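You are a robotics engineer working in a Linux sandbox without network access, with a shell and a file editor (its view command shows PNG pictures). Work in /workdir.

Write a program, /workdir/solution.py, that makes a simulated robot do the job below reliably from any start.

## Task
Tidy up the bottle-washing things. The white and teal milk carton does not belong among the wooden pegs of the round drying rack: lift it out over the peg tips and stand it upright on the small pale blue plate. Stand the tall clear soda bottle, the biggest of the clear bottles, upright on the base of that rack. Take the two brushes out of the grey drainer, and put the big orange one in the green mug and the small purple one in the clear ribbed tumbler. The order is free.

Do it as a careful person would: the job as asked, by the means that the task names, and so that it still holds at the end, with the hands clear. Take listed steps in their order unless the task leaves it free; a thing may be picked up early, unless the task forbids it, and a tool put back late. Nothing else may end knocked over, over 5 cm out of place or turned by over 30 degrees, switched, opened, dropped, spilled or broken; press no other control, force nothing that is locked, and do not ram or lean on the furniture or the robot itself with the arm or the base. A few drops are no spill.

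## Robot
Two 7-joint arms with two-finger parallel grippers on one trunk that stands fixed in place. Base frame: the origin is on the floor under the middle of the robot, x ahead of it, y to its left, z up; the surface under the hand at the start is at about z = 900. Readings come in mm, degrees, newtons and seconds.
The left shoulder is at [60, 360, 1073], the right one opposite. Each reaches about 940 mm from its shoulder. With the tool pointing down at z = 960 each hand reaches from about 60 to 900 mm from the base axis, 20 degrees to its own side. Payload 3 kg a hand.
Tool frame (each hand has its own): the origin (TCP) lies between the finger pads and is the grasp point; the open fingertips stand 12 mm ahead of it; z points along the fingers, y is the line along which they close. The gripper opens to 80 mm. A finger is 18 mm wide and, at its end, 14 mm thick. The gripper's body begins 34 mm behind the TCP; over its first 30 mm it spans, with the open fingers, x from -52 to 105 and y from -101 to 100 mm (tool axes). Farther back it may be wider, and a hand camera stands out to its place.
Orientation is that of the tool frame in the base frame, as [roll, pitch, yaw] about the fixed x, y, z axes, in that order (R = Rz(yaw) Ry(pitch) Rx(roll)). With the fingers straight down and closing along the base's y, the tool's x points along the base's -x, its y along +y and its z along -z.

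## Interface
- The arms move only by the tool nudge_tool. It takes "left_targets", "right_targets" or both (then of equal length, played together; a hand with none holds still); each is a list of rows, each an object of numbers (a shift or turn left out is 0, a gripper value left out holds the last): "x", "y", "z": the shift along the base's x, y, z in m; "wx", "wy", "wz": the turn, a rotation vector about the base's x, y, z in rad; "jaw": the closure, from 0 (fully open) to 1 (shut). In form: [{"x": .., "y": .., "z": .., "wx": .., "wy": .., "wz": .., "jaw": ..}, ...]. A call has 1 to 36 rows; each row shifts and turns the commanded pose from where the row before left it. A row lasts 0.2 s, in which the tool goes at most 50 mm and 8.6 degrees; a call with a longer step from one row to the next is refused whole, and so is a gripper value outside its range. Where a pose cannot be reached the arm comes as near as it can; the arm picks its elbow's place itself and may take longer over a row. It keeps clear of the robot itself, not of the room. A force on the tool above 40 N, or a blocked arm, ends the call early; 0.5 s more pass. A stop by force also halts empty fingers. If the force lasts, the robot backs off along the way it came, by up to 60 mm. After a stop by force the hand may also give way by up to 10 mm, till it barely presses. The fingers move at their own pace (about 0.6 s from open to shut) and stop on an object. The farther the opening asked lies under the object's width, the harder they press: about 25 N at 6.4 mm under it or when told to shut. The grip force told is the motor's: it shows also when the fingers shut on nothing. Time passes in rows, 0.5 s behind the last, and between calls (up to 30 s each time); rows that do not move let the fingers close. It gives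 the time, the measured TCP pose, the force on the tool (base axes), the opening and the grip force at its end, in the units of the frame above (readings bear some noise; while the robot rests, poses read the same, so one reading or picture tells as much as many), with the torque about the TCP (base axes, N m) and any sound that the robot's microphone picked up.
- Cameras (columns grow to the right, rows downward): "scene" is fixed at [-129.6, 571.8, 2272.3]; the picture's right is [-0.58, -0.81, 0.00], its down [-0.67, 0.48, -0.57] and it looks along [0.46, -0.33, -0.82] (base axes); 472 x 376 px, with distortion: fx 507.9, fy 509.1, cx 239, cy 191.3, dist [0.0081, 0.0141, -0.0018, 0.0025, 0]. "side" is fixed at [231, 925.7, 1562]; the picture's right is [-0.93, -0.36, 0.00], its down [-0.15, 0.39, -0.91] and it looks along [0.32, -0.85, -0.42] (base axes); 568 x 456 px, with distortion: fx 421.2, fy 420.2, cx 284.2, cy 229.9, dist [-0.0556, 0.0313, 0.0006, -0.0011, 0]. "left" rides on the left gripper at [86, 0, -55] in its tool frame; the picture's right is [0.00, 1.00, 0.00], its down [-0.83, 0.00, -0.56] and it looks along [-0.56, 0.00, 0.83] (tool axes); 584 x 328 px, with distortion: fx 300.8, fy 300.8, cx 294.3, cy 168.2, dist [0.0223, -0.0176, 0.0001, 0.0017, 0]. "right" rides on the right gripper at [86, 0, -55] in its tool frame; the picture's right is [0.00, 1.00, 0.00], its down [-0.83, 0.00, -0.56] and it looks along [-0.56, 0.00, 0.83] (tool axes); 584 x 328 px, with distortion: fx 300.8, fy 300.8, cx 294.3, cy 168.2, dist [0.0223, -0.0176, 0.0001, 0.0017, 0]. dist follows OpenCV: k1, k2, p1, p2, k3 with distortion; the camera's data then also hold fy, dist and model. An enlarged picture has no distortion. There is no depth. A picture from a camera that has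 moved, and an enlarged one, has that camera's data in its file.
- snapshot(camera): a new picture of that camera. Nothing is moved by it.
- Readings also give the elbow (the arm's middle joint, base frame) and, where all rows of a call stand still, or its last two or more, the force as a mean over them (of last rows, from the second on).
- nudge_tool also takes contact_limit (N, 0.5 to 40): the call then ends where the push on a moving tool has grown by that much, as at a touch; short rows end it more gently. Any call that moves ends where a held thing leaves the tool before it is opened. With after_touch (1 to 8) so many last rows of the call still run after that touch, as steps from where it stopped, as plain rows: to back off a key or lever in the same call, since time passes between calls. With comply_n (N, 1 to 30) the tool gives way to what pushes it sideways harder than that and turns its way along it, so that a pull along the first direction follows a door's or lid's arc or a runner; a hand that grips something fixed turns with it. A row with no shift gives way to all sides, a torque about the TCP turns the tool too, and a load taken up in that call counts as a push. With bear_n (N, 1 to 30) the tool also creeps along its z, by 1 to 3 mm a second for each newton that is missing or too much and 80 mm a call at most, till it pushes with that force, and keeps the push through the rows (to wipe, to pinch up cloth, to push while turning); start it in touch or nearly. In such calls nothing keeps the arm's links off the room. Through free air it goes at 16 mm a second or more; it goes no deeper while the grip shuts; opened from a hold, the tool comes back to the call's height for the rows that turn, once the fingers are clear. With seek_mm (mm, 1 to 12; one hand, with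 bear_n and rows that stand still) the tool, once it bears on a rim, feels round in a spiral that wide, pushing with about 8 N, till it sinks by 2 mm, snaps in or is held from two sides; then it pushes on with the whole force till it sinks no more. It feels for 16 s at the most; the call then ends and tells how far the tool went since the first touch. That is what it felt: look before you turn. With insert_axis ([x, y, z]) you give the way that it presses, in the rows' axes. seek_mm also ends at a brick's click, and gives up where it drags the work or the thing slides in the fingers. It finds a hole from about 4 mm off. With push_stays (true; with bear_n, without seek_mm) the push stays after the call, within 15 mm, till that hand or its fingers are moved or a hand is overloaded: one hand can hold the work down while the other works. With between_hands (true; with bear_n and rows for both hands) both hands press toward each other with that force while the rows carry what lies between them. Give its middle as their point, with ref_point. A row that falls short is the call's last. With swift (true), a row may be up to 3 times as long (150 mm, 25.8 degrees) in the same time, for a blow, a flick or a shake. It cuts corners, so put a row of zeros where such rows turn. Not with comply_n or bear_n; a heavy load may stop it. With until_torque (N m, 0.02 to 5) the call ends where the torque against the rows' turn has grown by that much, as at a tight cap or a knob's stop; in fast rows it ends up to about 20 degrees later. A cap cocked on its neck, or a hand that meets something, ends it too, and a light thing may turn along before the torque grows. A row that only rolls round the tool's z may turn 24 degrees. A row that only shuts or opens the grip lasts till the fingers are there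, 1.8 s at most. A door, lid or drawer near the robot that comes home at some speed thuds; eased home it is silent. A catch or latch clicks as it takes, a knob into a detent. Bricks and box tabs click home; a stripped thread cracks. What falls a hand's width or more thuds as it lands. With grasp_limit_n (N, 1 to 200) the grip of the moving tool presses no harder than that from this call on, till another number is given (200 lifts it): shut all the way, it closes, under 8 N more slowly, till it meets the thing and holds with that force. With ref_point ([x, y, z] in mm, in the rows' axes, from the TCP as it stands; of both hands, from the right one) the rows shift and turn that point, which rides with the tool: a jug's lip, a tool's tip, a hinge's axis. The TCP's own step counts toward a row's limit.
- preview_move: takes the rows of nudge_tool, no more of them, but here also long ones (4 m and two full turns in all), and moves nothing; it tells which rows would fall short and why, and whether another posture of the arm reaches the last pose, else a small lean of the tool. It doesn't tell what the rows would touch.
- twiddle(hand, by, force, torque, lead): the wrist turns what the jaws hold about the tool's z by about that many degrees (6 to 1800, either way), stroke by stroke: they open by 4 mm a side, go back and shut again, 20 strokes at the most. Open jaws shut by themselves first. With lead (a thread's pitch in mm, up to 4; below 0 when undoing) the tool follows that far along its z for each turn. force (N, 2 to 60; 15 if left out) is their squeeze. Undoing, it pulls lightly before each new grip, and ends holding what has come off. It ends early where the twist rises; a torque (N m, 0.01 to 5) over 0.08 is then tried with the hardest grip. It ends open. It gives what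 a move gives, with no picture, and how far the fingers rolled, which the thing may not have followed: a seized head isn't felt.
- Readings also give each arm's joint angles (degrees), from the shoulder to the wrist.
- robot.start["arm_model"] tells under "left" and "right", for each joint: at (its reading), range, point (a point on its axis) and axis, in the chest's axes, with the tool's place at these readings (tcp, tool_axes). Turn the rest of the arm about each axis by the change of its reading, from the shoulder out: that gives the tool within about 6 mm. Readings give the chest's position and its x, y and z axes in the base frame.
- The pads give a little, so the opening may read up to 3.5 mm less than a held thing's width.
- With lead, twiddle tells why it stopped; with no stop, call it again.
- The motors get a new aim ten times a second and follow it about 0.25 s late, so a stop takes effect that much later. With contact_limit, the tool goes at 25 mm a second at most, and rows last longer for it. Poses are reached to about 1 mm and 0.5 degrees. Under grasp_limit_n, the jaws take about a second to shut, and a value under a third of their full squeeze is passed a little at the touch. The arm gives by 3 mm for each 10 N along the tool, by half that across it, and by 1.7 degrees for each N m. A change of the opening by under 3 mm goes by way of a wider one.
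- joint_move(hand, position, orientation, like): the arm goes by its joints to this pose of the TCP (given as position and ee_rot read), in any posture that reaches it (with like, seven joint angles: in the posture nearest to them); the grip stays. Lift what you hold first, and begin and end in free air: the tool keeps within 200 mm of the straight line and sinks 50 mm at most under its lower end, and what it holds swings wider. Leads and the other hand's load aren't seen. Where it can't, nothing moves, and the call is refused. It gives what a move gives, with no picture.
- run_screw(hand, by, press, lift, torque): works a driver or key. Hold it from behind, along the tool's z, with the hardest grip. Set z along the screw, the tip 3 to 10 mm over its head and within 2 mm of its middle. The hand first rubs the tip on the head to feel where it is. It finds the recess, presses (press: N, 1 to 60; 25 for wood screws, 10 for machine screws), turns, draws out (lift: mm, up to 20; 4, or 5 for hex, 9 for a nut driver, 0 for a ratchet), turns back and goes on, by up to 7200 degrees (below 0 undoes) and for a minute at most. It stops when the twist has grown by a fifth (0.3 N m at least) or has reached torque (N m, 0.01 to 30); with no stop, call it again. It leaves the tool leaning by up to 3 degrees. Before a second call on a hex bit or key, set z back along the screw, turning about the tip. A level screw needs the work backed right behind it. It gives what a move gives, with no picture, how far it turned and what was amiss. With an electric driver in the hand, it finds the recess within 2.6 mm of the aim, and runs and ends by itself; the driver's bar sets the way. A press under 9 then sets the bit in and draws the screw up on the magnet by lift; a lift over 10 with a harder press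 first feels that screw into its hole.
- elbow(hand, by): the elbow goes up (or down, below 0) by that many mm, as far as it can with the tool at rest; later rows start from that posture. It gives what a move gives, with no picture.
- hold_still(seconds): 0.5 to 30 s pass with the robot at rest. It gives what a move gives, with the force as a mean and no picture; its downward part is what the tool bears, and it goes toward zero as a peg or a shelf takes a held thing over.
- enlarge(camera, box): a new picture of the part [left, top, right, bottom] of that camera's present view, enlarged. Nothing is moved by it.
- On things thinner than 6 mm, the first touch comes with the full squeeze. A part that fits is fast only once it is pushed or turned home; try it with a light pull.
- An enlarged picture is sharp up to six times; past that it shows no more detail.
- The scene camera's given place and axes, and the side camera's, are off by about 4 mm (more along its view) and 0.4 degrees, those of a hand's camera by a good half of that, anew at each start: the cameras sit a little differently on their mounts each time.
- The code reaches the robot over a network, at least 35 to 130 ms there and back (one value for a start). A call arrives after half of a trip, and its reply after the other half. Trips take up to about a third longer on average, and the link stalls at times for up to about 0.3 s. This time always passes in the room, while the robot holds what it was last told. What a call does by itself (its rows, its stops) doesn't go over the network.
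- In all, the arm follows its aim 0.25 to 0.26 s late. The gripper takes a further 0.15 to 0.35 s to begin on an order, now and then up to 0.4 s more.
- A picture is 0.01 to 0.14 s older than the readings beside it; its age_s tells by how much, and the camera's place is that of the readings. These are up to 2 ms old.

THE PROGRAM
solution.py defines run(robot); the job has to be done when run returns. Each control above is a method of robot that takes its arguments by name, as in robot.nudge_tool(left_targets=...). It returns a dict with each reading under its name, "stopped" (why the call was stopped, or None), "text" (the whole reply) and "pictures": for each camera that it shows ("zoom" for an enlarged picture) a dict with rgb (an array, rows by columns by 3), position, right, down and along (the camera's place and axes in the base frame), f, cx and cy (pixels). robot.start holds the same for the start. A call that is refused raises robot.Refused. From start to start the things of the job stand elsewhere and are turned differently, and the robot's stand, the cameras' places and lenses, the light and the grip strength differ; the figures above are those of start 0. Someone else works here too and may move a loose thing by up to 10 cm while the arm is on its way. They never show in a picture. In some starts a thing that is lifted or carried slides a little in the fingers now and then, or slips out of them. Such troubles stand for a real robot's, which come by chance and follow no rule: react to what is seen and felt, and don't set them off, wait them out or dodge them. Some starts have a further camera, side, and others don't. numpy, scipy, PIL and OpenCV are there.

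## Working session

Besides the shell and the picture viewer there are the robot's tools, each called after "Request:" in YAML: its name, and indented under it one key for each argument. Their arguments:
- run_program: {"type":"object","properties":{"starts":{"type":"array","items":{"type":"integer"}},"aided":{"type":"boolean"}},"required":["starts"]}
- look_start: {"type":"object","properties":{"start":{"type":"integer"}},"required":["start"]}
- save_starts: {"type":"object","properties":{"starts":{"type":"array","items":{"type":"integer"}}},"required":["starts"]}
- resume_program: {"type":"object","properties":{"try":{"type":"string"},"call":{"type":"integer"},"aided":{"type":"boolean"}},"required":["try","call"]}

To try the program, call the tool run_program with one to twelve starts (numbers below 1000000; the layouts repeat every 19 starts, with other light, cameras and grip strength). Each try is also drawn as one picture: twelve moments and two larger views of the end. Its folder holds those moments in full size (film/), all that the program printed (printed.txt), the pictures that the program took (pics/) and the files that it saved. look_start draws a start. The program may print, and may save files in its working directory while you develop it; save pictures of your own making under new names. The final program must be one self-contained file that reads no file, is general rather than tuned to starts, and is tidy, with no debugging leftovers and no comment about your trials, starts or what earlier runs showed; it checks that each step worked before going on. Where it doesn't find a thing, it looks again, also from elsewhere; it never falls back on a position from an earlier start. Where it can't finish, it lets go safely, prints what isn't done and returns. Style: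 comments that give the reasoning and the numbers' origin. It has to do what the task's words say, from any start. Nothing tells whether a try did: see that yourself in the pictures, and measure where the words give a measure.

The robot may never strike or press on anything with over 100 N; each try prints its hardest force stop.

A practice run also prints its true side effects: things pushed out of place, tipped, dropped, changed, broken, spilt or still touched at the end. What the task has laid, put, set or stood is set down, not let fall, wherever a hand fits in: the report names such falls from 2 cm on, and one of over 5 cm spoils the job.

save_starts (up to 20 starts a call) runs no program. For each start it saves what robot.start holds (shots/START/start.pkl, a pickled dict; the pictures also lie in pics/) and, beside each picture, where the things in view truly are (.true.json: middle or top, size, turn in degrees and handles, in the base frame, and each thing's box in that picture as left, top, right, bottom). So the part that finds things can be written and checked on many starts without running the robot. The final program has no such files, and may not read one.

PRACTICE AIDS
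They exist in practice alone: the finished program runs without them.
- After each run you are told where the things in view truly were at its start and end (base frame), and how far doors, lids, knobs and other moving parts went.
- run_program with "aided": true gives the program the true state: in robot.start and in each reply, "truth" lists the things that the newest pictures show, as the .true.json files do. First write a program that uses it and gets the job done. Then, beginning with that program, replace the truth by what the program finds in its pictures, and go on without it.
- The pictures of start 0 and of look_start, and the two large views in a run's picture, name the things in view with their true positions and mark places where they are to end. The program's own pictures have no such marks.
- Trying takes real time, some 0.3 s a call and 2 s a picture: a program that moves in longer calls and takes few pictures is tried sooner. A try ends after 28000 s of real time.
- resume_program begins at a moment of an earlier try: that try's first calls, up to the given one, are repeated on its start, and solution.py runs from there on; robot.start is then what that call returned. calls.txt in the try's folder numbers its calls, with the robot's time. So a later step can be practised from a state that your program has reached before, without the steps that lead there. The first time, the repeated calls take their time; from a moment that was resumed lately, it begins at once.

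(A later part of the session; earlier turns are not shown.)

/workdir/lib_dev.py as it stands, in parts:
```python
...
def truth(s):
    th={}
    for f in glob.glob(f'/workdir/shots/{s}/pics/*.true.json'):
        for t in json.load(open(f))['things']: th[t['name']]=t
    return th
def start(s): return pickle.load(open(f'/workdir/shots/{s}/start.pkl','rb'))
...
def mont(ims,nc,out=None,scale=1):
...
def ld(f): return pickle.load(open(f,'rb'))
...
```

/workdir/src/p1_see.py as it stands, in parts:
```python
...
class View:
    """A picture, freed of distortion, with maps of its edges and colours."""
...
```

```bash
cd /workdir && cat src/p1_see.py
```

```text
# ------------------------------------------------------------------------------------ seeing

# A colour is a sector of the plane (log red/green, log blue/green) after white balance, which
# shade and exposure hardly change: hue, half its range, least and most saturation. The values
# were read off pictures of the things. The ranges part the orange brush from the bananas (-76),
# and the purple one from the rack and the soap label (130).
COLOURS = {
    "green": (-120, 22, 0.25, 9),
    "orange": (-60, 11, 0.40, 9),
    "purple": (95, 20, 0.11, 9),
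    "teal": (178, 20, 0.22, 9),
    "slate": (128, 22, 0.09, 9),
    "pale blue": (168, 30, 0.05, 0.25),
    "wood": (-58, 25, 0.07, 0.40),
}


class View:
    """A picture, freed of distortion, with maps of its edges and colours."""

    def __init__(self, picture):
        self.rgb = np.ascontiguousarray(picture["rgb"])
        self.height, self.width = self.rgb.shape[:2]
        lens = np.array([[picture["f"], 0, picture["cx"]],
                         [0, picture.get("fy", picture["f"]), picture["cy"]], [0, 0, 1]], float)
        if picture.get("dist") is not None:
            maps = cv2.initUndistortRectifyMap(lens, np.array(picture["dist"], float), None, lens,
                                               (self.width, self.height), cv2.CV_32FC1)
            self.rgb = cv2.remap(self.rgb, *maps, cv2.INTER_CUBIC, borderMode=cv2.BORDER_REPLICATE)
        self.eye = np.array(picture["position"], float)
        self.projection = lens @ np.array([picture["right"], picture["down"], picture["along"]])
        # The 8 grey levels keep the grain of dark parts from being blown up by the logarithm.
        self.log = np.log(cv2.GaussianBlur(self.rgb.astype(np.float32), (0, 0), 0.8) + 8)
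        self.chroma = self._balanced_chroma()
        self._maps = {}

    def _balanced_chroma(self):
        """White is the commonest tint of the brighter half: the counter, or the wall's grout."""
        chroma = self.log[..., [0, 2]] - self.log[..., 1:2]
        light = self.log.mean(2)
        bright = chroma[(light >= np.median(light)) & (light <= np.percentile(light, 97))]
        white = np.median(bright, 0)
        for radius in (0.12, 0.08, 0.05, 0.05):
            near = bright[np.linalg.norm(bright - white, axis=1) < radius]
            white = near.mean(0) if len(near) else white
        return chroma - white

    def _edges(self):
        """Edge strength (0 to 1) times the cosine and sine of twice the edge's direction.

        Doubling the angle drops which side is the darker one: clear things are lighter than
        their background in one view and darker in the next. Strength is taken relative to the
        strongest edge nearby, so that a faint outline counts as much as a bold one.
        """
        gx, gy = (cv2.Scharr(self.log, cv2.CV_32F, *order, scale=1 / 32)
                  for order in ((1, 0), (0, 1)))
        xx, yy, xy = (gx * gx).mean(2), (gy * gy).mean(2), (gx * gy).mean(2)
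        strength = np.sqrt(xx + yy)
        grain = 0.008  # about twice the gradient that the grain makes on the bare counter
        scale = (strength + 1e-6) * np.hypot(cv2.dilate(strength, np.ones((5, 5))), grain)
        return np.dstack([(yy - xx) / scale, -2 * xy / scale])

    def _colour(self, name):
        hue, spread, least, most = COLOURS[name]
        off = np.abs((heading_of(self.chroma) - hue + 180) % 360 - 180)
        saturation = np.linalg.norm(self.chroma, axis=2)
        margin = np.minimum(1 - off / spread,
                            np.minimum(saturation / least - 1, 1 - saturation / most))
        return np.clip(0.5 + 2 * margin, 0, 1)

    def map(self, kind, blur=0.0):
        if (kind, blur) not in self._maps:
            if blur:
                # Blurring flattens a line; the gain brings a clean edge back to about 1.
                gain = np.hypot(1, blur / 1.4) if kind == "edge" else 1
                found = cv2.GaussianBlur(self.map(kind), (0, 0), blur) * gain
            else:
                found = self._edges() if kind == "edge" else self._colour(kind)
            self._maps[kind, blur] = found.astype(np.float32)
        return self._maps[kind, blur]

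    def pixels(self, rays):
        """Columns, rows and visibility of points already multiplied by the projection."""
        depth = np.maximum(rays[..., 2], 1)
        u, v = (rays[..., 0] / depth).astype(np.float32), (rays[..., 1] / depth).astype(np.float32)
        return u, v, (depth > 20) & (u > 1) & (v > 1) & (u < self.width - 2) & (v < self.height - 2)

    def sample(self, image, points):
        """The image's values at a table of points of the room, and which points are in view."""
        u, v, seen = self.pixels((points - self.eye) @ self.projection.T)
        return cv2.remap(image, u, v, cv2.INTER_LINEAR), seen

    def agreement(self, poses, marks, blur):
        """For each pose, the summed agreement with a group of marks and their weight in view."""
        kind, points, tangents, weights = marks
        onto = np.swapaxes(self.projection @ poses[:, :3, :3], 1, 2).astype(np.float32)
        origin = ((place(poses) - self.eye) @ self.projection.T).astype(np.float32)
        u, v, seen = self.pixels(points.astype(np.float32) @ onto + origin[:, None])
        values = cv2.remap(self.map(kind, blur), u, v, cv2.INTER_LINEAR)
        if kind == "edge":
            tangents = tangents.astype(np.float32) @ onto
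            du, dv = tangents[..., 0] - u * tangents[..., 2], tangents[..., 1] - v * tangents[..., 2]
            values = ((values[..., 0] * (du * du - dv * dv) + values[..., 1] * 2 * du * dv)
                      / (du * du + dv * dv + 1e-9))
        weights = seen * weights
        return (values * weights).sum(1), weights.sum(1)


# A shape's own frame has its origin in the middle of its foot and z along its length. From the
# camera's place in that frame (eye, one row for each pose tried), a shape tells what a picture
# should show: groups of marks (kind, points, tangents, weights), each with its share of the score.

def around(eye, height, radius, angle):
    """Points about the z axis; the angle (radians) counts from the side that faces the eye."""
    angle = (np.arctan2(eye[:, 1:2], eye[:, 0:1]) + angle).astype(np.float32)
    return vectors(radius * np.cos(angle), radius * np.sin(angle), height)


def ring_edges(eye, height, radius, count, arc=360):
    angle = np.radians(arc) * ((np.arange(count) + 0.5) / count - 0.5)
    return "edge", around(eye, height, radius, angle), around(eye, 0, 1, angle + np.pi / 2), 1


def outline(eye, profile, count):
    """Points and tangents of the two sides of a turned profile, and whether they show."""
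    heights, radii = np.array(profile, float).T
    height = np.tile(np.linspace(heights[0], heights[-1], 2 * count + 1)[1::2], 2)
    radius = np.interp(height, heights, radii)
    slope = np.interp(height + 0.5, heights, radii) - np.interp(height - 0.5, heights, radii)
    # The outline lies where the surface's normal is square to the line of sight.
    cosine = (radius + slope * (eye[:, 2:] - height)) / (np.hypot(eye[:, :1], eye[:, 1:2]) + 1e-6)
    angle = np.arccos(np.clip(cosine, -1, 1)) * np.repeat([1, -1], count)
    return around(eye, height, radius, angle), around(eye, 1, slope, angle), np.abs(cosine) < 1


def patch(colour, eye, heights, radii, angles):
    height, radius, angle = combinations(heights, radii, np.radians(angles))
    return colour, around(eye, height, radius, angle), None, 1


def beyond_end(colour, eye, height, radius, outward):
    """Marks just past the outline of a cylinder's end (outward is +1 at its top, -1 at its foot)."""
    far_side = np.where((eye[:, 2:] - height) * outward > 0, np.pi, 0)
    return colour, around(eye, height, radius, far_side + np.linspace(-1.2, 1.2, 5)), None, 1


ALL_ROUND = np.arange(0, 360, 30)

# The sizes below were measured in enlarged pictures of each thing.


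def plate_marks(eye):
    return [(0.5, ring_edges(eye, 19, 88, 40)),
            (0.5, patch("pale blue", eye, [15], [62, 80], ALL_ROUND)),
            (-0.4, patch("pale blue", eye, [19], [97], ALL_ROUND))]


def mug_marks(eye):
    return [(0.35, ring_edges(eye, 118, 45.5, 24)),
            (0.2, ("edge", *outline(eye, [(5, 41), (118, 46)], 6))),
            (0.45, patch("green", eye, [12, 45, 80, 108], [42], [-55, -20, 20, 55])),
            (-0.3, ("green", *outline(eye, [(0, 50), (118, 54)], 4)))]


def tumbler_marks(eye):
    return [(0.45, ring_edges(eye, 135, 33, 28)),
            (0.2, ring_edges(eye, 1, 27.5, 16)),
            (0.35, ("edge", *outline(eye, [(0, 28.5), (135, 34)], 8)))]


def bottle_marks(eye):
    return [(0.25, ring_edges(eye, 225, 19, 16)),
            (0.25, ring_edges(eye, 2, 35.5, 20)),
            (0.5, ("edge", *outline(eye, [(0, 36), (139, 37.5), (203, 19.5), (225, 19.5)], 12)))]


# Six pegs, 12 mm thick, on a circle of 61 mm radius; their tips are 200 and 170 mm up in turn.
PEGS = direction(np.arange(0, 360, 60)) * 61 + np.outer([200, 170] * 3, UP)
RACK_BASE = 22


def rack_base_marks(eye):
    return [(0.35, ring_edges(eye, RACK_BASE, 85, 30)),
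            (0.15, ring_edges(eye, 1, 87, 10, arc=140)),
            (0.5, patch("slate", eye, [RACK_BASE], [77], ALL_ROUND)),
            (-0.4, patch("slate", eye, [RACK_BASE / 2], [108], ALL_ROUND))]


def rack_marks(eye):
    peg, share = combinations(range(len(PEGS)), [0.2, 0.45, 0.7, 0.87, 0.93, 0.98])
    tips = PEGS[peg.astype(int)]
    middle = tips * vectors(1, 1, share)
    side = 6 * unit(np.cross(eye[:, None] - middle, UP))
    sides = np.concatenate([middle + side, middle - side], 1)
    return ([(0.5 * weight, marks) for weight, marks in rack_base_marks(eye)]
            + [(0.25, ("edge", sides, UP[None], 1)), (0.25, ("wood", middle, None, 1))])


CARTON_HALF = np.array([46.0, 30.0, 95.0])


def carton_marks(eye):
    """The box's edges, and the teal band (148 to 188 mm up) on all sides but the one at +y."""
    points, tangents, shows = [], [], []
    middle = CARTON_HALF * UP
    for along, (a, b) in enumerate(((1, 2), (0, 2), (0, 1))):
        steps = np.linspace(-0.85, 0.85, 7 if along == 2 else 5)
        for sign_a, sign_b, step in itertools.product((1, -1), (1, -1), steps):
            corner = np.zeros(3)
            corner[[a, b, along]] = sign_a, sign_b, step
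            points.append(middle + corner * CARTON_HALF)
            tangents.append(np.eye(3)[along])
            shows.append((((eye - middle) * corner)[:, [a, b]] > CARTON_HALF[[a, b]]).any(1))

    def band(heights):
        side, step, height = combinations([0, 180, 270], [-0.75, 0, 0.75], heights)
        normal = direction(side)
        spots = (normal + direction(side + 90) * step[:, None]) * CARTON_HALF + np.outer(height, UP)
        return "teal", spots, None, np.sum(unit(eye[:, None] - spots) * normal, -1) > 0.15

    return [(0.6, ("edge", np.array(points), np.array(tangents), np.array(shows).T)),
            (0.4, band([153, 183])), (-0.3, band([110, 140]))]


def big_head_marks(eye):
    """The bristles (165 to 245 mm from the foot, 20 mm radius) and the collar below them."""
    return [(0.6, patch("orange", eye, [170, 187, 205, 223, 240], [16], [0, 90, 180, 270])),
            (0.2, patch("orange", eye, [149, 158], [7], [0, 90, 270])),
            (0.2, ("edge", *outline(eye, [(125, 7.4), (144, 7.4), (145, 9.4), (160, 9.4)], 6))),
            (-0.3, ("orange", *outline(eye, [(165, 22), (245, 22)], 5))),
            (-0.1, beyond_end("orange", eye, 248, 20, 1)),
            (-0.1, beyond_end("orange", eye, 141, 9.4, -1))]


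def big_brush_marks(eye):
    return ([(0.7 * weight, marks) for weight, marks in big_head_marks(eye)]
            + [(0.3, ("edge", *outline(eye, [(0, 7.4), (140, 7.4)], 12)))])


def small_head_marks(eye):
    """The last 36 mm of the purple brush, which is all that shows above a rim."""
    return [(0.7, patch("purple", eye, [137, 147, 157, 164, 168], [4.5], [0, 90, 180, 270])),
            (0.3, ("edge", *outline(eye, [(134, 6.5), (170, 6.5)], 8))),
            (-0.35, ("purple", *outline(eye, [(134, 9), (170, 9)], 5))),
            (-0.2, beyond_end("purple", eye, 172.5, 6.5, 1))]


def small_brush_marks(eye):
    profile = np.array([(0, 4.3), (100, 4.3), (101, 2.9), (112, 2.9), (113, 6.5), (170, 6.5)])
    return [(0.5, ("purple", *outline(eye, profile - [0, 1.7], 28))),
            (0.5, ("edge", *outline(eye, profile, 42))),
            (-0.4, ("purple", *outline(eye, profile + [0, 2], 28)))]


def score(marks, views, poses, blur):
    """How well the views show a shape at each of the poses: 0 by chance, near 1 at best."""
    if len(poses) > 4000:
        return np.concatenate([score(marks, views, part, blur)
                               for part in np.array_split(poses, len(poses) // 3000 + 1)])
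    sums = 0
    for view in views:
        groups = marks(np.einsum("nji,nj->ni", poses[:, :3, :3], view.eye - place(poses)))
        sums = sums + np.array([view.agreement(poses, group, blur) for _, group in groups])
    shares = np.array([share for share, _ in groups])
    # A group counts as half seen at least, so that a sliver at a picture's border cannot win.
    least = np.array([[0.5 * len(views) ** 0.5 * group[1].shape[-2]] for _, group in groups])
    return shares @ (sums[:, 0] / np.maximum(sums[:, 1], least))


def refine(marks, views, pose, freedom, pivot=0.0, blurs=(2.5, 2.5, 2.5, 1.2, 1.2, 1.2, 1.2)):
    """Climb to the best pose nearby, by the cross-entropy method; gives it with its score.

    Each row of freedom is one way in which the pose may be off, and by about how much: a shift
    and a rotation vector, in base axes. Turns are about the point pivot mm up the shape.
    """
    random = np.random.default_rng(0)
    freedom = np.array(freedom, float)
    mean, spread = np.zeros(len(freedom)), np.eye(len(freedom))
    for blur in blurs:
        tries = random.multivariate_normal(mean, spread, 60 * len(freedom))
        tries[0] = mean
        change = tries @ freedom
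        rotation = turn(change[:, 3:]) @ pose[:3, :3]
        poses = pose_of(place(pose) + change[:, :3] + pivot * (axis(pose) - rotation[:, :, 2]),
                        rotation)
        scores = score(marks, views, poses, blur)
        best = np.argsort(-scores)[:len(tries) // 8]
        mean, spread = tries[best].mean(0), 0.85 * np.cov(tries[best].T) + 0.15 * spread
    return poses[best[0]], scores[best[0]]


def best_match(marks, views, poses, freedom, pivot=0.0, peaks=4):
    """Score many poses, refine the best few that are distinct, and give the winner."""
    scores = score(marks, views, poses, 2.5)
    results = []
    for _ in range(peaks):
        pose = poses[scores.argmax()]
        results.append(refine(marks, views, pose, freedom, pivot))
        same_turn = np.abs(poses[:, :3, :3] - pose[:3, :3]).max((1, 2)) < 0.4
        scores[(np.linalg.norm(place(poses) - place(pose), axis=1) < 20) & same_turn] = -1
    return max(results, key=lambda result: result[1])


def colour_spots(colour, views, low, high, step):
    """The points of a box in the room that have the colour in most views that see them."""
    x, y, z = (np.arange(a, b + 1, step) for a, b in zip(low, high))
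    points = vectors(x[:, None, None], y[:, None], z).reshape(len(x), -1, 3)
    votes, voters = 0, 0
    for view in views:
        value, seen = view.sample(view.map(colour), points)
        votes, voters = votes + (value > 0.5) * seen * 1, voters + seen * 1
    return points[(votes >= min(2, len(views))) & (votes >= 0.6 * voters)]


def wall_distance(views):
    """The x of the tiled wall: the plane on which the views agree best about the tiles."""
    y, z = np.arange(-400.0, 500, 4), COUNTER + np.arange(40.0, 300, 4)
    best = (-1.0, 0.0)
    for x in np.arange(700.0, 1250, 4):
        samples = [view.sample(view.log[..., 1], vectors(x, y[:, None], z)) for view in views]
        details = [(image - cv2.blur(image, (9, 9))) * cv2.erode(np.uint8(seen), np.ones((9, 9)))
                   for image, seen in samples]
        together = sum(np.sum(a * b) for a, b in itertools.combinations(details, 2))
        apart = sum(np.sum((a * a + b * b) * (a * b != 0)) / 2
                    for a, b in itertools.combinations(details, 2))
        best = max(best, (together / (apart + 10), x))
    return best
```

```bash
cd /workdir && cat lib_dev.py t1.py base0.py aidedlib.py aided1.py last.sh
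```

```text
import pickle, json, glob
import numpy as np
def truth(s):
    th={}
    for f in glob.glob(f'/workdir/shots/{s}/pics/*.true.json'):
        for t in json.load(open(f))['things']: th[t['name']]=t
    return th
def start(s): return pickle.load(open(f'/workdir/shots/{s}/start.pkl','rb'))
import cv2
def mont(ims,nc,out=None,scale=1):
    h=max(i.shape[0] for i in ims); w=max(i.shape[1] for i in ims)
    nr=(len(ims)+nc-1)//nc
    M=np.zeros((nr*h,nc*w,3),np.uint8)
    for i,im in enumerate(ims):
        if im.ndim==2: im=np.dstack([im]*3)
        M[i//nc*h:i//nc*h+im.shape[0],i%nc*w:i%nc*w+im.shape[1]]=im
    if scale!=1: M=cv2.resize(M,None,fx=scale,fy=scale,interpolation=cv2.INTER_AREA if scale<1 else cv2.INTER_CUBIC)
    cv2.imwrite(out or '/workdir/v/m.png',M[...,::-1])
def ld(f): return pickle.load(open(f,'rb'))
def proj(p,X):
    d=np.asarray(X,float)-p['position']
    z=d@p['along']; a=d@p['right']/z; b=d@p['down']/z
    if 'dist' in p:
        k1,k2,p1,p2,k3=p['dist']; r=a*a+b*b; g=1+k1*r+k2*r*r
        a,b=a*g+2*p1*a*b+p2*(r+2*a*a), b*g+p1*(r+2*b*b)+2*p2*a*b
    return np.stack([a*p['f']+p['cx'],b*p.get('fy',p['f'])+p['cy']],-1)
def ray(p,u,v):
    K=np.array([[p['f'],0,p['cx']],[0,p.get('fy',p['f']),p['cy']],[0,0,1]])
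    a,b=cv2.undistortPoints(np.array([[[u,v]]],float),K,np.array(p.get('dist',np.zeros(5)),float))[0,0]
    d=p['along']+a*p['right']+b*p['down']; return d/np.linalg.norm(d)
def tri(*obs):
    A=np.zeros((3,3));b=np.zeros(3)
    for p,u,v in obs:
        d=ray(p,u,v);M=np.eye(3)-np.outer(d,d);A+=M;b+=M@p['position']
    X=np.linalg.solve(A,b)
    return X.round(1),[np.linalg.norm(np.cross(X-p['position'],ray(p,u,v))).round(1) for p,u,v in obs]
def onplane(p,u,v,ax,val):
    d=ray(p,u,v); return (p['position']+d*(val-p['position'][ax])/d[ax]).round(1)
import time
from lib_dev import truth,start,ld,mont
exec(open('src/p0_head.py').read()+open('src/p1_see.py').read())
XY=np.diag([4,4,0,0,0,0.])[:2]
for s in range(19):
    T=truth(s); P=start(s)['pictures']; V=[View(P[k]) for k in('left','right','scene')]
    t=time.time(); out=[str(s),'wall %.2f %d'%wall_distance(V[:2]),'(%d)'%(T['milk carton']['centre'][0]+402)]
    x,y=combinations(np.arange(230,1000,6),np.arange(-650,400,6)); G=pose_of(vectors(x,y,900))
    for n,m in(('soda bottle',bottle_marks),('ribbed tumbler',tumbler_marks),('dessert plate',plate_marks),('green plastic mug',mug_marks),('bottle drying rack',rack_base_marks)):
        p,sc=best_match(m,V,G if m in(bottle_marks,tumbler_marks) else G[::3],XY)
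        e=place(p)[:2]-T[n]['centre'][:2]+([0,20] if m is mug_marks else 0)
        out.append(f'{n.split()[-1]} {sc:.2f} {e.round().astype(int)}')
    print(*out,'%.1fs'%(time.time()-t))
import numpy as np, cv2, pickle, time
from scipy.spatial.transform import Rotation as Rot

def frame(z, xh):
    z=np.array(z,float); z/=np.linalg.norm(z)
    x=np.array(xh,float); x-=z*(x@z); x/=np.linalg.norm(x)
    return np.column_stack([x,np.cross(z,x),z])
def Rz(a): return Rot.from_euler('z',a,degrees=True).as_matrix()
def Ry(a): return Rot.from_euler('y',a,degrees=True).as_matrix()
def Rx(a): return Rot.from_euler('x',a,degrees=True).as_matrix()
DOWN=np.diag([-1.,1,-1])
class B:
    def __init__(s,robot):
        s.r=robot; s.last=robot.start; s.n=0
    def pose(s,h):
        return np.array(s.last[h+'_position'],float), Rot.from_euler('xyz',s.last[h+'_ee_rot'],degrees=True).as_matrix()
    def rows(s,h,way,step=40,ang=7):
        p,R=s.pose(h); rows=[]
        for q,S in way:
            q=p if q is None else np.array(q,float); S=R if S is None else S
            w=Rot.from_matrix(S@R.T).as_rotvec()
            n=int(max(1,np.ceil(np.linalg.norm(q-p)/step),np.ceil(np.degrees(np.linalg.norm(w))/ang)))
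            d=(q-p)/n/1000; w=w/n
            rows+=[dict(x=d[0],y=d[1],z=d[2],wx=w[0],wy=w[1],wz=w[2]) for i in range(n)]
            p,R=q,S
        return [{k:float(v) for k,v in r.items()} for r in rows]
    def say(s,h,tag=''):
        L=s.last
        print(tag,h,'t',L['time'],L[h+'_position'],L[h+'_ee_rot'],'F',L[h+'_ft_force'],'T',L[h+'_torque'],'w',L[h+'_gripper_width'],L[h+'_gripper_force'],'q',L[h+'_joint angles'],'el',L[h+'_elbow'],L['stopped'])
    def go(s,h,*way,step=40,ang=7,**kw):
        rows=s.rows(h,way,step,ang)
        for i in range(0,len(rows),36):
            s.last=s.r.nudge_tool(**{h+'_targets':rows[i:i+36]},**kw)
            if s.last['stopped']: break
        s.say(h,'go')
        return s.last
    def jaw(s,h,j,**kw):
        s.last=s.r.nudge_tool(**{h+'_targets':[dict(jaw=j)]},**kw); s.say(h,'jaw')
    def save(s,name,pic):
        pickle.dump(pic,open(name+'.pkl','wb'))
    def snap(s,c,name):
        r=s.r.snapshot(camera=c); p=r['pictures'][c]; s.save(name,p); return r
    def zoom(s,c,box,name):
        r=s.r.enlarge(camera=c,box=[int(b) for b in box]); p=r['pictures']['zoom']; s.save(name,p); return r
def proj(p,X):
    d=np.asarray(X,float)-p['position']
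    z=d@p['along']
    return np.stack([d@p['right']/z*p['f']+p['cx'],d@p['down']/z*p.get('fy',p['f'])+p['cy']],-1)
def level(yaw,pitch,roll):
    "tool pointing along yaw, pitched down, camera on top at roll 0"
    return Rz(yaw)@Ry(pitch)@Rx(roll)@frame([1,0,0],[0,0,1])
def unit(v): v=np.array(v,float); return v/np.linalg.norm(v)
UP=np.array([0,0,1.])
def heading(yaw,pitch): return (Rz(yaw)@Ry(pitch))[:,0]
def grip_frame(z,axis):
    return frame(z,-np.array(axis))
class A(B):
    T={}
    def upd(s,r):
        for t in r['truth']:
            o=s.T.get(t['name'])
            if o and 'tilt' in t and (np.linalg.norm(np.array(o['centre'])-t['centre'])>2 or abs(o['tilt']-t['tilt'])>1):
                print('     moved',t['name'],t['centre'],t['yaw'],t['tilt'],t.get('handles',''))
            s.T[t['name']]=t
    def say(s,h,tag=''):
        L=s.last
        print(tag,h[0],'t',L['time'],L[h+'_position'],'F',L[h+'_ft_force'],'T',L[h+'_torque'],'w',L[h+'_gripper_width'],L[h+'_gripper_force'],'q',np.int32(L[h+'_joint angles']),L['stopped'],[ (k,v) for k,v in L.items() if 'sound' in k or 'hear' in k])
        s.upd(L)
    def c(s,n): return np.array(s.T[n]['centre'])
def unit(v): v=np.array(v,float); return v/np.linalg.norm(v)
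UP=np.array([0,0,1.])
def heading(yaw,pitch): return (Rz(yaw)@Ry(pitch))[:,0]
def grip_frame(z,axis):
    return frame(z,-np.array(axis))
class A(B):
    T={}
    def upd(s,r):
        for t in r['truth']:
            o=s.T.get(t['name'])
            if o and 'tilt' in t and (np.linalg.norm(np.array(o['centre'])-t['centre'])>2 or abs(o['tilt']-t['tilt'])>1):
                print('     moved',t['name'],t['centre'],t['yaw'],t['tilt'],t.get('handles',''))
            s.T[t['name']]=t
    def say(s,h,tag=''):
        L=s.last
        print(tag,h[0],'t',L['time'],L[h+'_position'],'F',L[h+'_ft_force'],'T',L[h+'_torque'],'w',L[h+'_gripper_width'],L[h+'_gripper_force'],'q',np.int32(L[h+'_joint angles']),L['stopped'],[ (k,v) for k,v in L.items() if 'sound' in k or 'hear' in k])
        s.upd(L)
    def c(s,n): return np.array(s.T[n]['centre'])
def run(robot):
    b=A(robot); b.upd(robot.start)
    SH=np.array([60,360,1073.])
    b.go('left',([450,380,1250],level(0,60,180)))
    b.go('right',([400,-300,1330],level(40,90,180)))
    for name,cup,tilt,L,g,zb,lean in(('bottle brush','green plastic mug',38,245,200,909,25),('teat brush','ribbed tumbler',35,170,155,907,14)):
        print('==',name)
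        a=np.array([0,-np.sin(np.radians(tilt)),np.cos(np.radians(tilt))])
        G=b.c(name)+a*(g-L/2); z=heading(0,45); R=grip_frame(z,a)
        b.go('left',(G+[-170,0,110],R),(G-z*70,R))
        b.snap('left',name+'0')
        if L<200: b.jaw('left',.4)
        b.go('left',(G,R),step=15)
        b.jaw('left',1)
        b.snap('left',name+'1')
        b.go('left',(G+UP*125,R),step=15)
        b.snap('left',name+'2')
        C=b.c(cup)-([0,20,0] if L>200 else 0*UP); C[2]=zb
        d=unit((C-SH)*[1,1,0]); yaw=np.degrees(np.arctan2(d[1],d[0]))
        l=Rz(-60)@-d
        a2=UP*np.cos(np.radians(lean))+l*np.sin(np.radians(lean))
        # keep the angle between tool and brush
        al=np.arccos(-z@a); e=unit(d-a2*(d@a2)); z2=-a2*np.cos(al)+e*np.sin(al); R2=grip_frame(z2,a2)
        P=C-l*(26 if L>200 else 14)+a2*g+UP*4
        b.go('left',(G+[-110,0,130],R),(P+UP*140-d*90,R2))
        b.upd(b.snap('right',name+'3'))
        C=b.c(cup)-([0,20,0] if L>200 else 0*UP); C[2]=zb
        P=C-l*(26 if L>200 else 14)+a2*g+UP*4
        b.go('left',(P+UP*140,R2))
        b.snap('right',name+'4');b.snap('left',name+'5')
        b.go('left',(P+UP*20,R2),step=15)
        b.go('left',(P-UP*6,R2),step=3,contact_limit=3)
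        b.snap('right',name+'6')
        b.jaw('left',0 if L>200 else .3)
        p,_=b.pose('left')
        b.go('left',(p-z2*80,None),(p-z2*80-d*100+UP*40,None))
        b.jaw('left',0)
    print('== carton')
    C=b.c('milk carton'); u=heading(-37,0); R=level(-37,60,180); z=R[:,2]
    G=C+UP*(95-20)-u*22
    b.go('left',([400,250,1250],R),(G-z*70,R))
    b.snap('left','c0');b.snap('right','c1')
    b.go('left',(G,R),step=5,contact_limit=5)
    b.jaw('left',1)
    b.snap('left','c2')
    b.go('left',(G+UP*200,R),step=15)
    b.last=robot.hold_still(seconds=1); b.say('left','hold')
    b.snap('left','c3')
    P=b.c('dessert plate')*[1,1,0]-u*22+UP*(908+170)
    b.go('left',(P+UP*214,R),(P+UP*40,R),step=25)
    P=b.c('dessert plate')*[1,1,0]-u*22+UP*(908+170)
    b.go('left',(P+UP*40,R),(P+UP*25,R))
    b.go('left',(P-UP*6,R),step=3,contact_limit=4)
    b.jaw('left',0)
    b.go('left',(P+UP*100,R),([350,250,1330],level(-50,90,180)))
    b.upd(b.snap('left','c4'))
    print('== bottle')
    C=b.c('soda bottle'); R=level(0,90,180)
    G=C*[1,1,0]+UP*(1125-15)
    b.go('right',(G+UP*220,R),(G+UP*70,R))
    b.upd(b.snap('right','b0'))
    C=b.c('soda bottle');G=C*[1,1,0]+UP*(1125-15)
    b.go('right',(G+UP*70,R),(G+UP*40,R))
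    b.go('right',(G,R),step=5,contact_limit=5)
    b.jaw('right',1)
    b.snap('right','b1')
    b.go('right',(G+UP*225,R),step=20)
    b.last=robot.hold_still(seconds=1); b.say('right','hold')
    P=b.c('bottle drying rack')*[1,1,0]+UP*(922+210)
    b.go('right',(P+UP*203,R),step=25)
    b.snap('left','b2');b.snap('right','b3')
    b.go('right',(P+UP*20,R),step=15)
    b.go('right',(P-UP*6,R),step=3,contact_limit=3)
    b.jaw('right',0)
    b.go('right',(P+UP*150,R))
    b.snap('left','b4')
    print(' '*3000)
cd /workdir; d=$(ls -dt runs/* | head -1); echo $d; sed 's/ T \[[^]]*\]//; s/None \[\]//; s/  */ /g' $d/printed.txt | cut -c1-220
```

```bash
cd /workdir && python -c "
from lib_dev import *
ims=[cv2.imread(f'start0/pics/000_{c}.png')[...,::-1] for c in ('scene','side','left','right')]
mont(ims,2,scale=1.4)
import json
T=truth(0)
for k,t in T.items(): print(k,{a:b for a,b in t.items() if a not in('name','box')})
S=start(0)
print(S['arm_model'])
print(S.keys())
"
```

```text
milk carton {'centre': [500.0, -100.0, 1017.0], 'size': [92.0, 60.0, 190.0], 'yaw': -37.0, 'tilt': 0, 'foot_top_z': [922.0, 1112.0]}
dessert plate {'centre': [361.0, 142.0, 909.0], 'size': [176.0, 176.0, 19.0], 'yaw': 83.0, 'tilt': 0, 'foot_top_z': [900.0, 919.0]}
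soda bottle {'centre': [404.0, -438.0, 1012.0], 'size': [76.0, 72.0, 225.0], 'yaw': 84.0, 'tilt': 0, 'foot_top_z': [900.0, 1125.0]}
bottle drying rack {'centre': [500.0, -100.0, 1000.0], 'size': [176.0, 173.0, 200.0], 'yaw': -90.0, 'tilt': 0, 'foot_top_z': [900.0, 1100.0]}
bottle brush {'centre': [784.0, 425.0, 1020.0], 'size': [19.0, 19.0, 245.0], 'yaw': -90.0, 'tilt': 38, 'foot_top_z': [917.0, 1123.0], 'handles': [[784.0, 417.0, 1029.0]]}
green plastic mug {'centre': [792.0, 12.0, 959.0], 'size': [131.0, 92.0, 118.0], 'yaw': 90.0, 'tilt': 0, 'foot_top_z': [900.0, 1018.0], 'handles': [[792.0, 71.0, 967.0]]}
teat brush {'centre': [764.0, 440.0, 990.0], 'size': [9.0, 9.0, 170.0], 'yaw': -90.0, 'tilt': 35, 'foot_top_z': [918.0, 1062.0], 'handles': [[764.0, 435.0, 997.0]]}
ribbed tumbler {'centre': [840.0, 77.0, 968.0], 'size': [68.0, 68.0, 135.0], 'yaw': -90.0, 'tilt': 0, 'foot_top_z': [900.0, 1035.0]}
blue baby bottle teat {'centre': [580.0, -345.0, 1061.0], 'size': [47.0, 47.0, 49.0], 'yaw': -90.0, 'tilt': 0, 'foot_top_z': [1036.0, 1085.0]}
pink baby bottle teat {'centre': [575.0, -435.0, 1061.0], 'size': [47.0, 47.0, 49.0], 'yaw': -90.0, 'tilt': 0, 'foot_top_z': [1036.0, 1085.0]}
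{'left': {'at': [12.7, -24.11, 8.39, 83.65, 3.95, 120.17, 22.34], 'range': [[-164.0, 164.0], [-99.0, 99.0], [-164.0, 164.0], [6.0, 174.0], [-164.0, 164.0], [-33.0, 179.0], [-209.0, 119.0]], 'point': [[60.0, 360.0, 0.0], [60.0, 360.0, 0.0], [-65.9, 388.4, 288.4], [4.1, 360.3, 321.8], [270.7, 244.5, 585.9], [270.7, 244.5, 585.9], [352.1, 211.0, 478.9]], 'axis': [[0.0, 0.0, -1.0], [0.2198, 0.9755, 0.0], [0.3986, -0.0898, -0.9127], [0.3473, 0.9358, 0.0596], [-0.7996, 0.3288, -0.5026], [0.3803, 0.9249, 0.0], [-0.0001, 0.0, 1.0]], 'slides': [False, False, False, False, False, False, False], 'tcp': [352.1, 211.0, 378.9], 'tool_axes': [[-1.0, 0.0002, -0.0001], [0.0002, 1.0, 0.0], [0.0001, 0.0, -1.0]]}, 'right': {'at': [12.72, -14.12, 10.99, 89.44, 2.75, 104.42, 24.08], 'range': [[-164.0, 164.0], [-99.0, 99.0], [-164.0, 164.0], [6.0, 174.0], [-164.0, 164.0], [-33.0, 179.0], [-209.0, 119.0]], 'point': [[60.0, -360.0, 0.0], [60.0, -360.0, 0.0], [-15.2, -377.0, 306.4], [57.9, -344.3, 326.2], [377.2, -197.4, 501.6], [377.2, -197.4, 501.6], [457.5, -161.5, 394.6]], 'axis': [[0.0, 0.0, 1.0], [-0.2202, 0.9755, 0.0], [-0.238, -0.0537, 0.9698], [-0.3965, 0.9169, -0.0465], [0.8843, 0.395, 0.2489], [-0.4078, 0.9131, 0.0], [-0.0001, 0.0, -1.0]], 'slides': [False, False, False, False, False, False, False], 'tcp': [457.5, -161.5, 294.6], 'tool_axes': [[-1.0, 0.0002, 0.0001], [0.0002, 1.0, 0.0], [-0.0001, 0.0, -1.0]]}}
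dict_keys(['stopped', 'text', 'time', 'left_position', 'left_ee_rot', 'left_ft_force', 'left_torque', 'left_gripper_width', 'left_gripper_force', 'left_joint angles', 'left_elbow', 'right_position', 'right_ee_rot', 'right_ft_force', 'right_torque', 'right_gripper_width', 'right_gripper_force', 'right_joint angles', 'right_elbow', 'chest position', 'chest axes', 'pictures', 'arm_model'])
```

View /workdir/v/m.png

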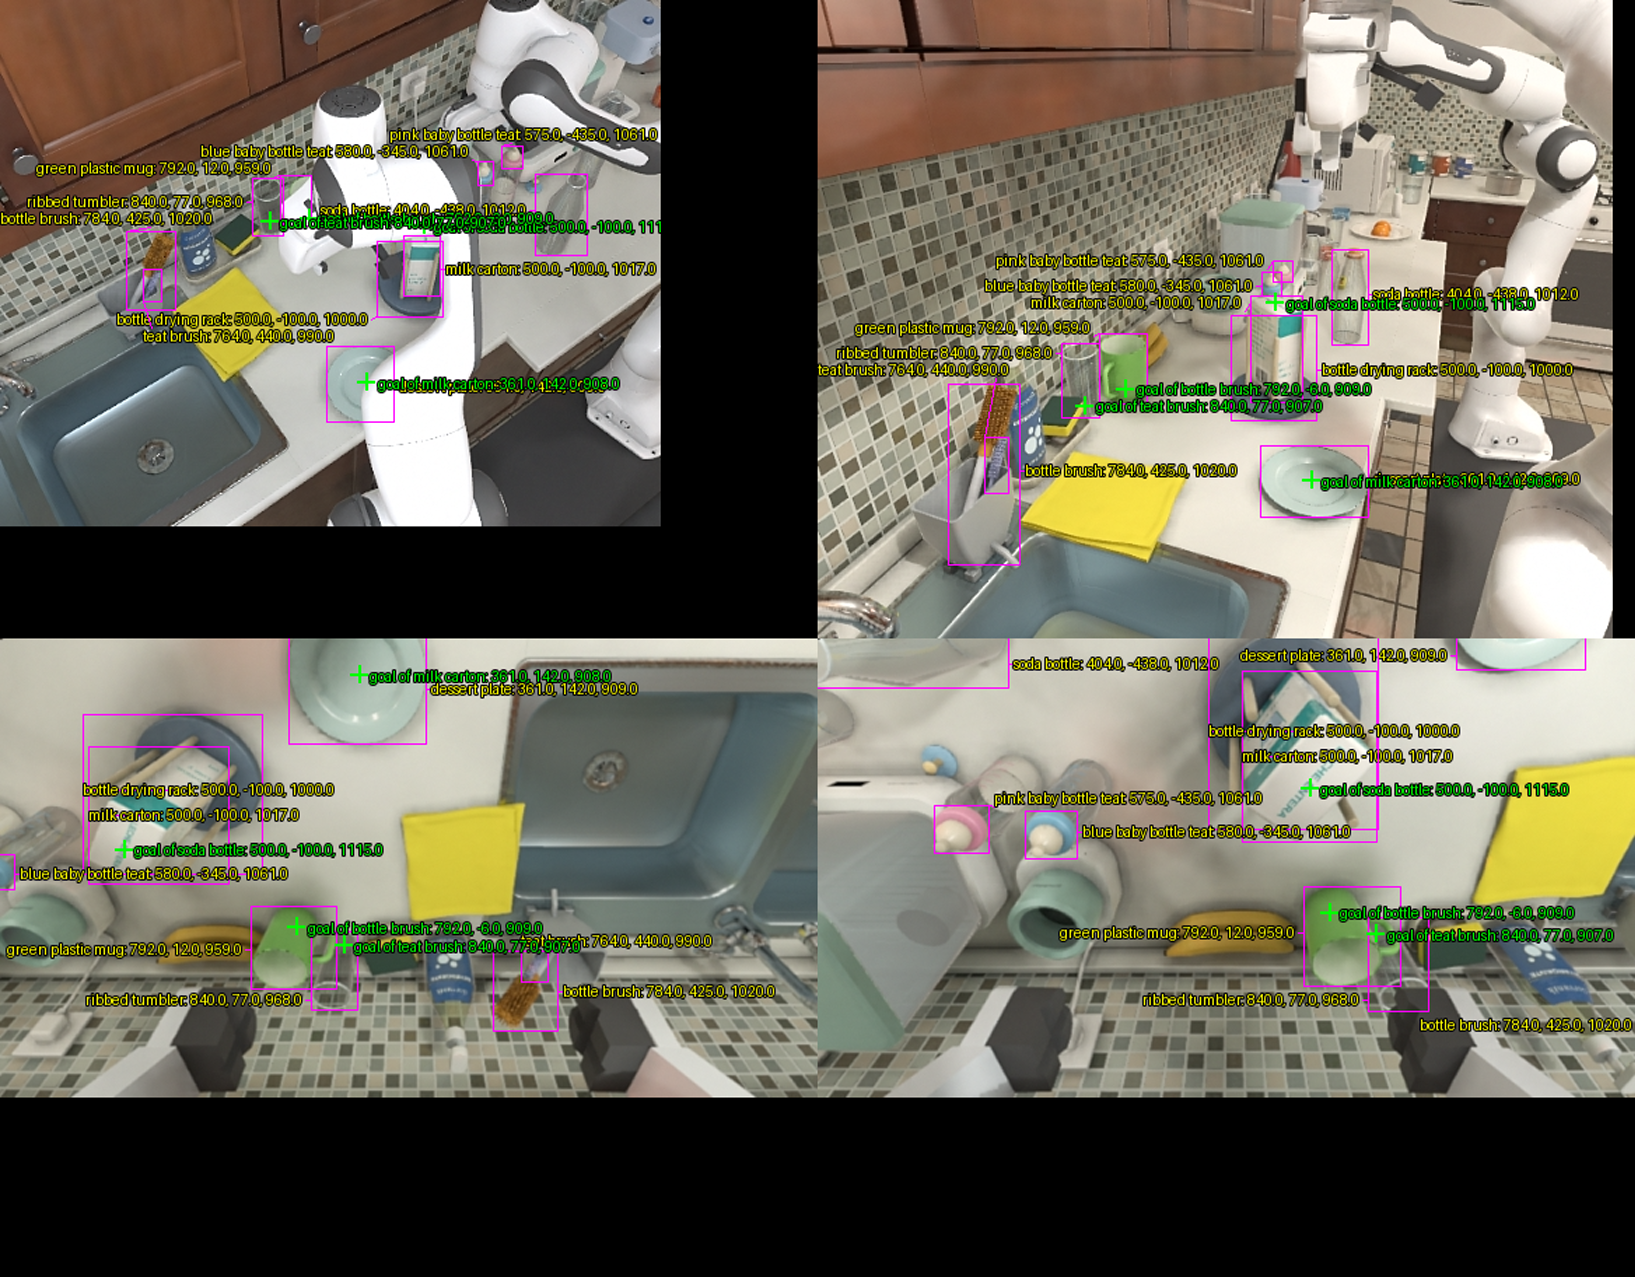

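```bash
cd /workdir && python -c "
from lib_dev import *
for s in range(19):
    T=truth(s); S=start(s)
    o=np.array(T['milk carton']['centre'][:2])-[500,-100]
    f=lambda n:np.int32(np.array(T[n]['centre'][:2])) if n in T else None
    print(s,np.int32(o),'plate',f('dessert plate'),'bottle',f('soda bottle'),'tumb',f('ribbed tumbler'),'L',np.int32(S['left_position']),np.int32(S['left_ee_rot'][2]),'R',np.int32(S['right_position']),'side' in S['pictures'])
"; cat runs/009_start1/calls.txt | head -20
```

```text
0 [0 0] plate [361 142] bottle [ 404 -438] tumb [840  77] L [ 352  211 1452] 180 R [ 457 -161 1367] True
1 [0 0] plate [414 244] bottle [ 279 -314] tumb [683  21] L [ 434  215 1395] -180 R [ 324  -85 1449] True
2 [100 -50] plate [463 118] bottle [ 501 -377] tumb [758 -82] L [ 519  174 1365] 180 R [ 459 -155 1402] True
3 [ 50 -50] plate [442 139] bottle [ 350 -515] tumb [743  38] L [ 472  225 1395] 180 R [ 463 -144 1380] True
4 [   0 -100] plate [414  80] bottle [ 301 -349] tumb [608 -20] L [ 446  189 1374] 180 R [ 482 -243 1405] True
5 [   0 -100] plate [413 119] bottle [ 424 -562] tumb [696  43] L [ 503  188 1354] 180 R [ 422 -237 1376] True
6 [ 50 -50] plate [420 156] bottle [ 385 -477] tumb [776  90] L [ 361  194 1452] -180 R [ 457 -162 1370] True
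7 [ 50 -50] plate [479 140] bottle [ 341 -397] tumb [890  27] L [ 442  198 1368] -180 R [ 511 -226 1367] True
8 [ 50 -50] plate [402  71] bottle [ 343 -473] tumb [890  27] L [ 389  130 1409] 180 R [ 472 -202 1405] True
9 [100 -50] plate [515 205] bottle [ 495 -454] tumb [778 -43] L [ 503  181 1378] 180 R [ 464 -138 1373] True
10 [100   0] plate [530 123] bottle [ 330 -441] tumb [751  26] L [ 558  338 1353] -180 R [ 524 -171 1354] True
11 [   0 -100] plate [402 158] bottle [ 263 -452] tumb [840 -23] L [ 467  130 1360] -180 R [ 428 -226 1435] True
12 [  0 -50] plate [426 114] bottle [ 300 -297] tumb [670   6] L [ 451  179 1391] 180 R [ 459 -156 1367] True
13 [ 100 -100] plate [463  43] bottle [ 469 -373] tumb [827  28] L [ 450  180 1399] -180 R [ 453 -172 1371] True
14 [ 50 -50] plate [450 139] bottle [ 429 -404] tumb [890  27] L [ 443  195 1384] -180 R [ 374 -167 1424] True
15 [ 50 -50] plate [455 118] bottle [ 425 -527] tumb [727 -18] L [ 368  180 1450] -180 R [ 461 -150 1388] True
16 [100   0] plate [518 272] bottle [ 386 -433] tumb [940  77] L [ 409  260 1393] 180 R [ 448 -185 1416] True
17 [0 0] plate [411 121] bottle [ 391 -300] tumb [684  88] L [ 408  262 1422] -180 R [ 461 -149 1362] True
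18 [ 50 -50] plate [469 122] bottle [ 444 -345] tumb [890  27] L [ 418  245 1436] -180 R [ 449 -183 1376] True
1 2.8 s nudge_tool
2 2.9 s snapshot
3 4.0 s nudge_tool
4 4.1 s snapshot
5 5.3 s nudge_tool
6 5.3 s snapshot
7 7.2 s nudge_tool
8 9.6 s nudge_tool
9 9.7 s enlarge
10 11.1 s nudge_tool
11 11.1 s enlarge
12 13.5 s nudge_tool
13 13.5 s enlarge
14 16.3 s nudge_tool
15 16.4 s enlarge
16 18.2 s nudge_tool
17 18.2 s enlarge
18 21.8 s nudge_tool
19 23.6 s nudge_tool
20 23.6 s enlarge
```

```bash
cd /workdir && cat > t2.py <<'E'
import glob
from lib_dev import truth,start,ld,mont
exec(open('src/p0_head.py').read()+open('src/p1_see.py').read())
for d,s in(('runs/009_start1',1),('runs/004_start0',0)):
    P=start(s)['pictures']
    L=[('S'+k,P[k]) for k in('left','right')]+[(f.split('/')[-1][:-4],ld(f)) for f in sorted(glob.glob(d+'/*.pkl'))]
    ims=[]
    for n,p in L:
        v=View(p); w=(v.log[...,[0,2]]-v.log[...,1:2]-v.chroma)[0,0]
        print(n,v.rgb.shape[:2],int(p['f']),np.int32(p['position']),w.round(3),int(v.rgb.mean()),end=' | ')
        ims.append(cv2.putText(cv2.resize(v.rgb,(390,219)),n,(5,15),0,.5,(255,0,0),1))
    print()
    if s==1: mont(ims,4)
E
python t2.py
```

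```text
Sleft (328, 584) 300 [ 348  215 1450] [ 0.001 -0.073] 144 | Sright (328, 584) 300 [ 239  -86 1504] [ 0.034 -0.083] 130 | b0 (327, 584) 527 [ 281 -572 1317] [ 0.032 -0.073] 138 | bh0 (328, 584) 300 [ 582  244 1205] [ 0.001 -0.082] 144 | bh1 (327, 584) 367 [ 403  -17 1266] [ 0.03  -0.101] 117 | c0 (327, 584) 486 [ 380  100 1299] [ 0.007 -0.06 ] 171 | c1 (327, 584) 486 [ 545  161 1277] [ 0.01  -0.056] 164 | c2 (327, 584) 500 [ 269 -184 1308] [ 0.031 -0.075] 141 | c3 (327, 584) 500 [ 502 -369 1283] [ 0.033 -0.076] 141 | m0 (327, 584) 636 [ 604  188 1182] [-0.005 -0.098] 134 | p0 (327, 584) 657 [ 285  292 1285] [-0.001 -0.053] 176 | t0 (327, 584) 576 [ 450  210 1144] [ 0.    -0.088] 150 | th0 (328, 584) 300 [ 579  243 1203] [ 0.002 -0.088] 153 | th1 (327, 584) 527 [ 402  -15 1262] [ 0.031 -0.092] 133 | v0 (328, 584) 300 [ 358  401 1340] [ 0.006 -0.102] 119 | v1 (328, 584) 300 [ 354  400 1458] [ 0.002 -0.1  ] 118 | v2 (328, 584) 300 [ 327  397 1541] [ 0.003 -0.1  ] 127 | 
Sleft (328, 584) 300 [ 267  210 1506] [ 0.008 -0.089] 135 | Sright (328, 584) 300 [ 370 -161 1422] [ 0.009 -0.068] 149 | b0 (328, 584) 300 [ 316 -435 1234] [ 0.012 -0.063] 131 | b1 (328, 584) 300 [ 317 -440 1165] [ 0.012 -0.063] 130 | b2 (328, 584) 300 [ 297  315 1384] [ 0.01  -0.077] 154 | b3 (328, 584) 300 [ 411 -100 1389] [ 0.012 -0.07 ] 146 | b4 (328, 584) 300 [ 297  315 1384] [ 0.009 -0.077] 151 | bottle brush0 (328, 584) 300 [ 654  439 1130] [-0.004 -0.113] 106 | bottle brush1 (328, 584) 300 [ 707  441 1077] [-0.016 -0.099] 92 | bottle brush2 (328, 584) 300 [ 703  440 1204] [ 0.002 -0.125] 112 | bottle brush3 (328, 584) 300 [ 334 -356 1385] [ 0.015 -0.066] 147 | bottle brush4 (328, 584) 300 [ 333 -356 1385] [ 0.015 -0.067] 142 | bottle brush5 (328, 584) 300 [ 704   66 1177] [-0.009 -0.121] 93 |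 bottle brush6 (328, 584) 300 [ 333 -355 1385] [ 0.015 -0.067] 137 | c0 (328, 584) 300 [ 380   -6 1161] [ 0.009 -0.096] 144 | c1 (328, 584) 300 [ 333 -355 1385] [ 0.018 -0.074] 145 | c2 (328, 584) 300 [ 398  -25 1093] [ 0.006 -0.089] 116 | c3 (328, 584) 300 [ 401  -25 1295] [ 0.006 -0.092] 116 | c4 (328, 584) 300 [ 297  315 1384] [ 0.01  -0.077] 152 | teat brush0 (328, 584) 300 [ 634  461 1093] [-0.014 -0.091] 110 | teat brush1 (328, 584) 300 [ 682  460 1044] [-0.021 -0.069] 108 | teat brush2 (328, 584) 300 [ 684  458 1166] [-0.002 -0.118] 123 | teat brush3 (328, 584) 300 [ 333 -356 1385] [ 0.014 -0.067] 148 | teat brush4 (328, 584) 300 [ 333 -355 1385] [ 0.015 -0.067] 153 | teat brush5 (328, 584) 300 [ 750  122 1154] [-0.009 -0.12 ] 93 | teat brush6 (328, 584) 300 [ 333 -355 1385] [ 0.015 -0.066] 147 | 
```

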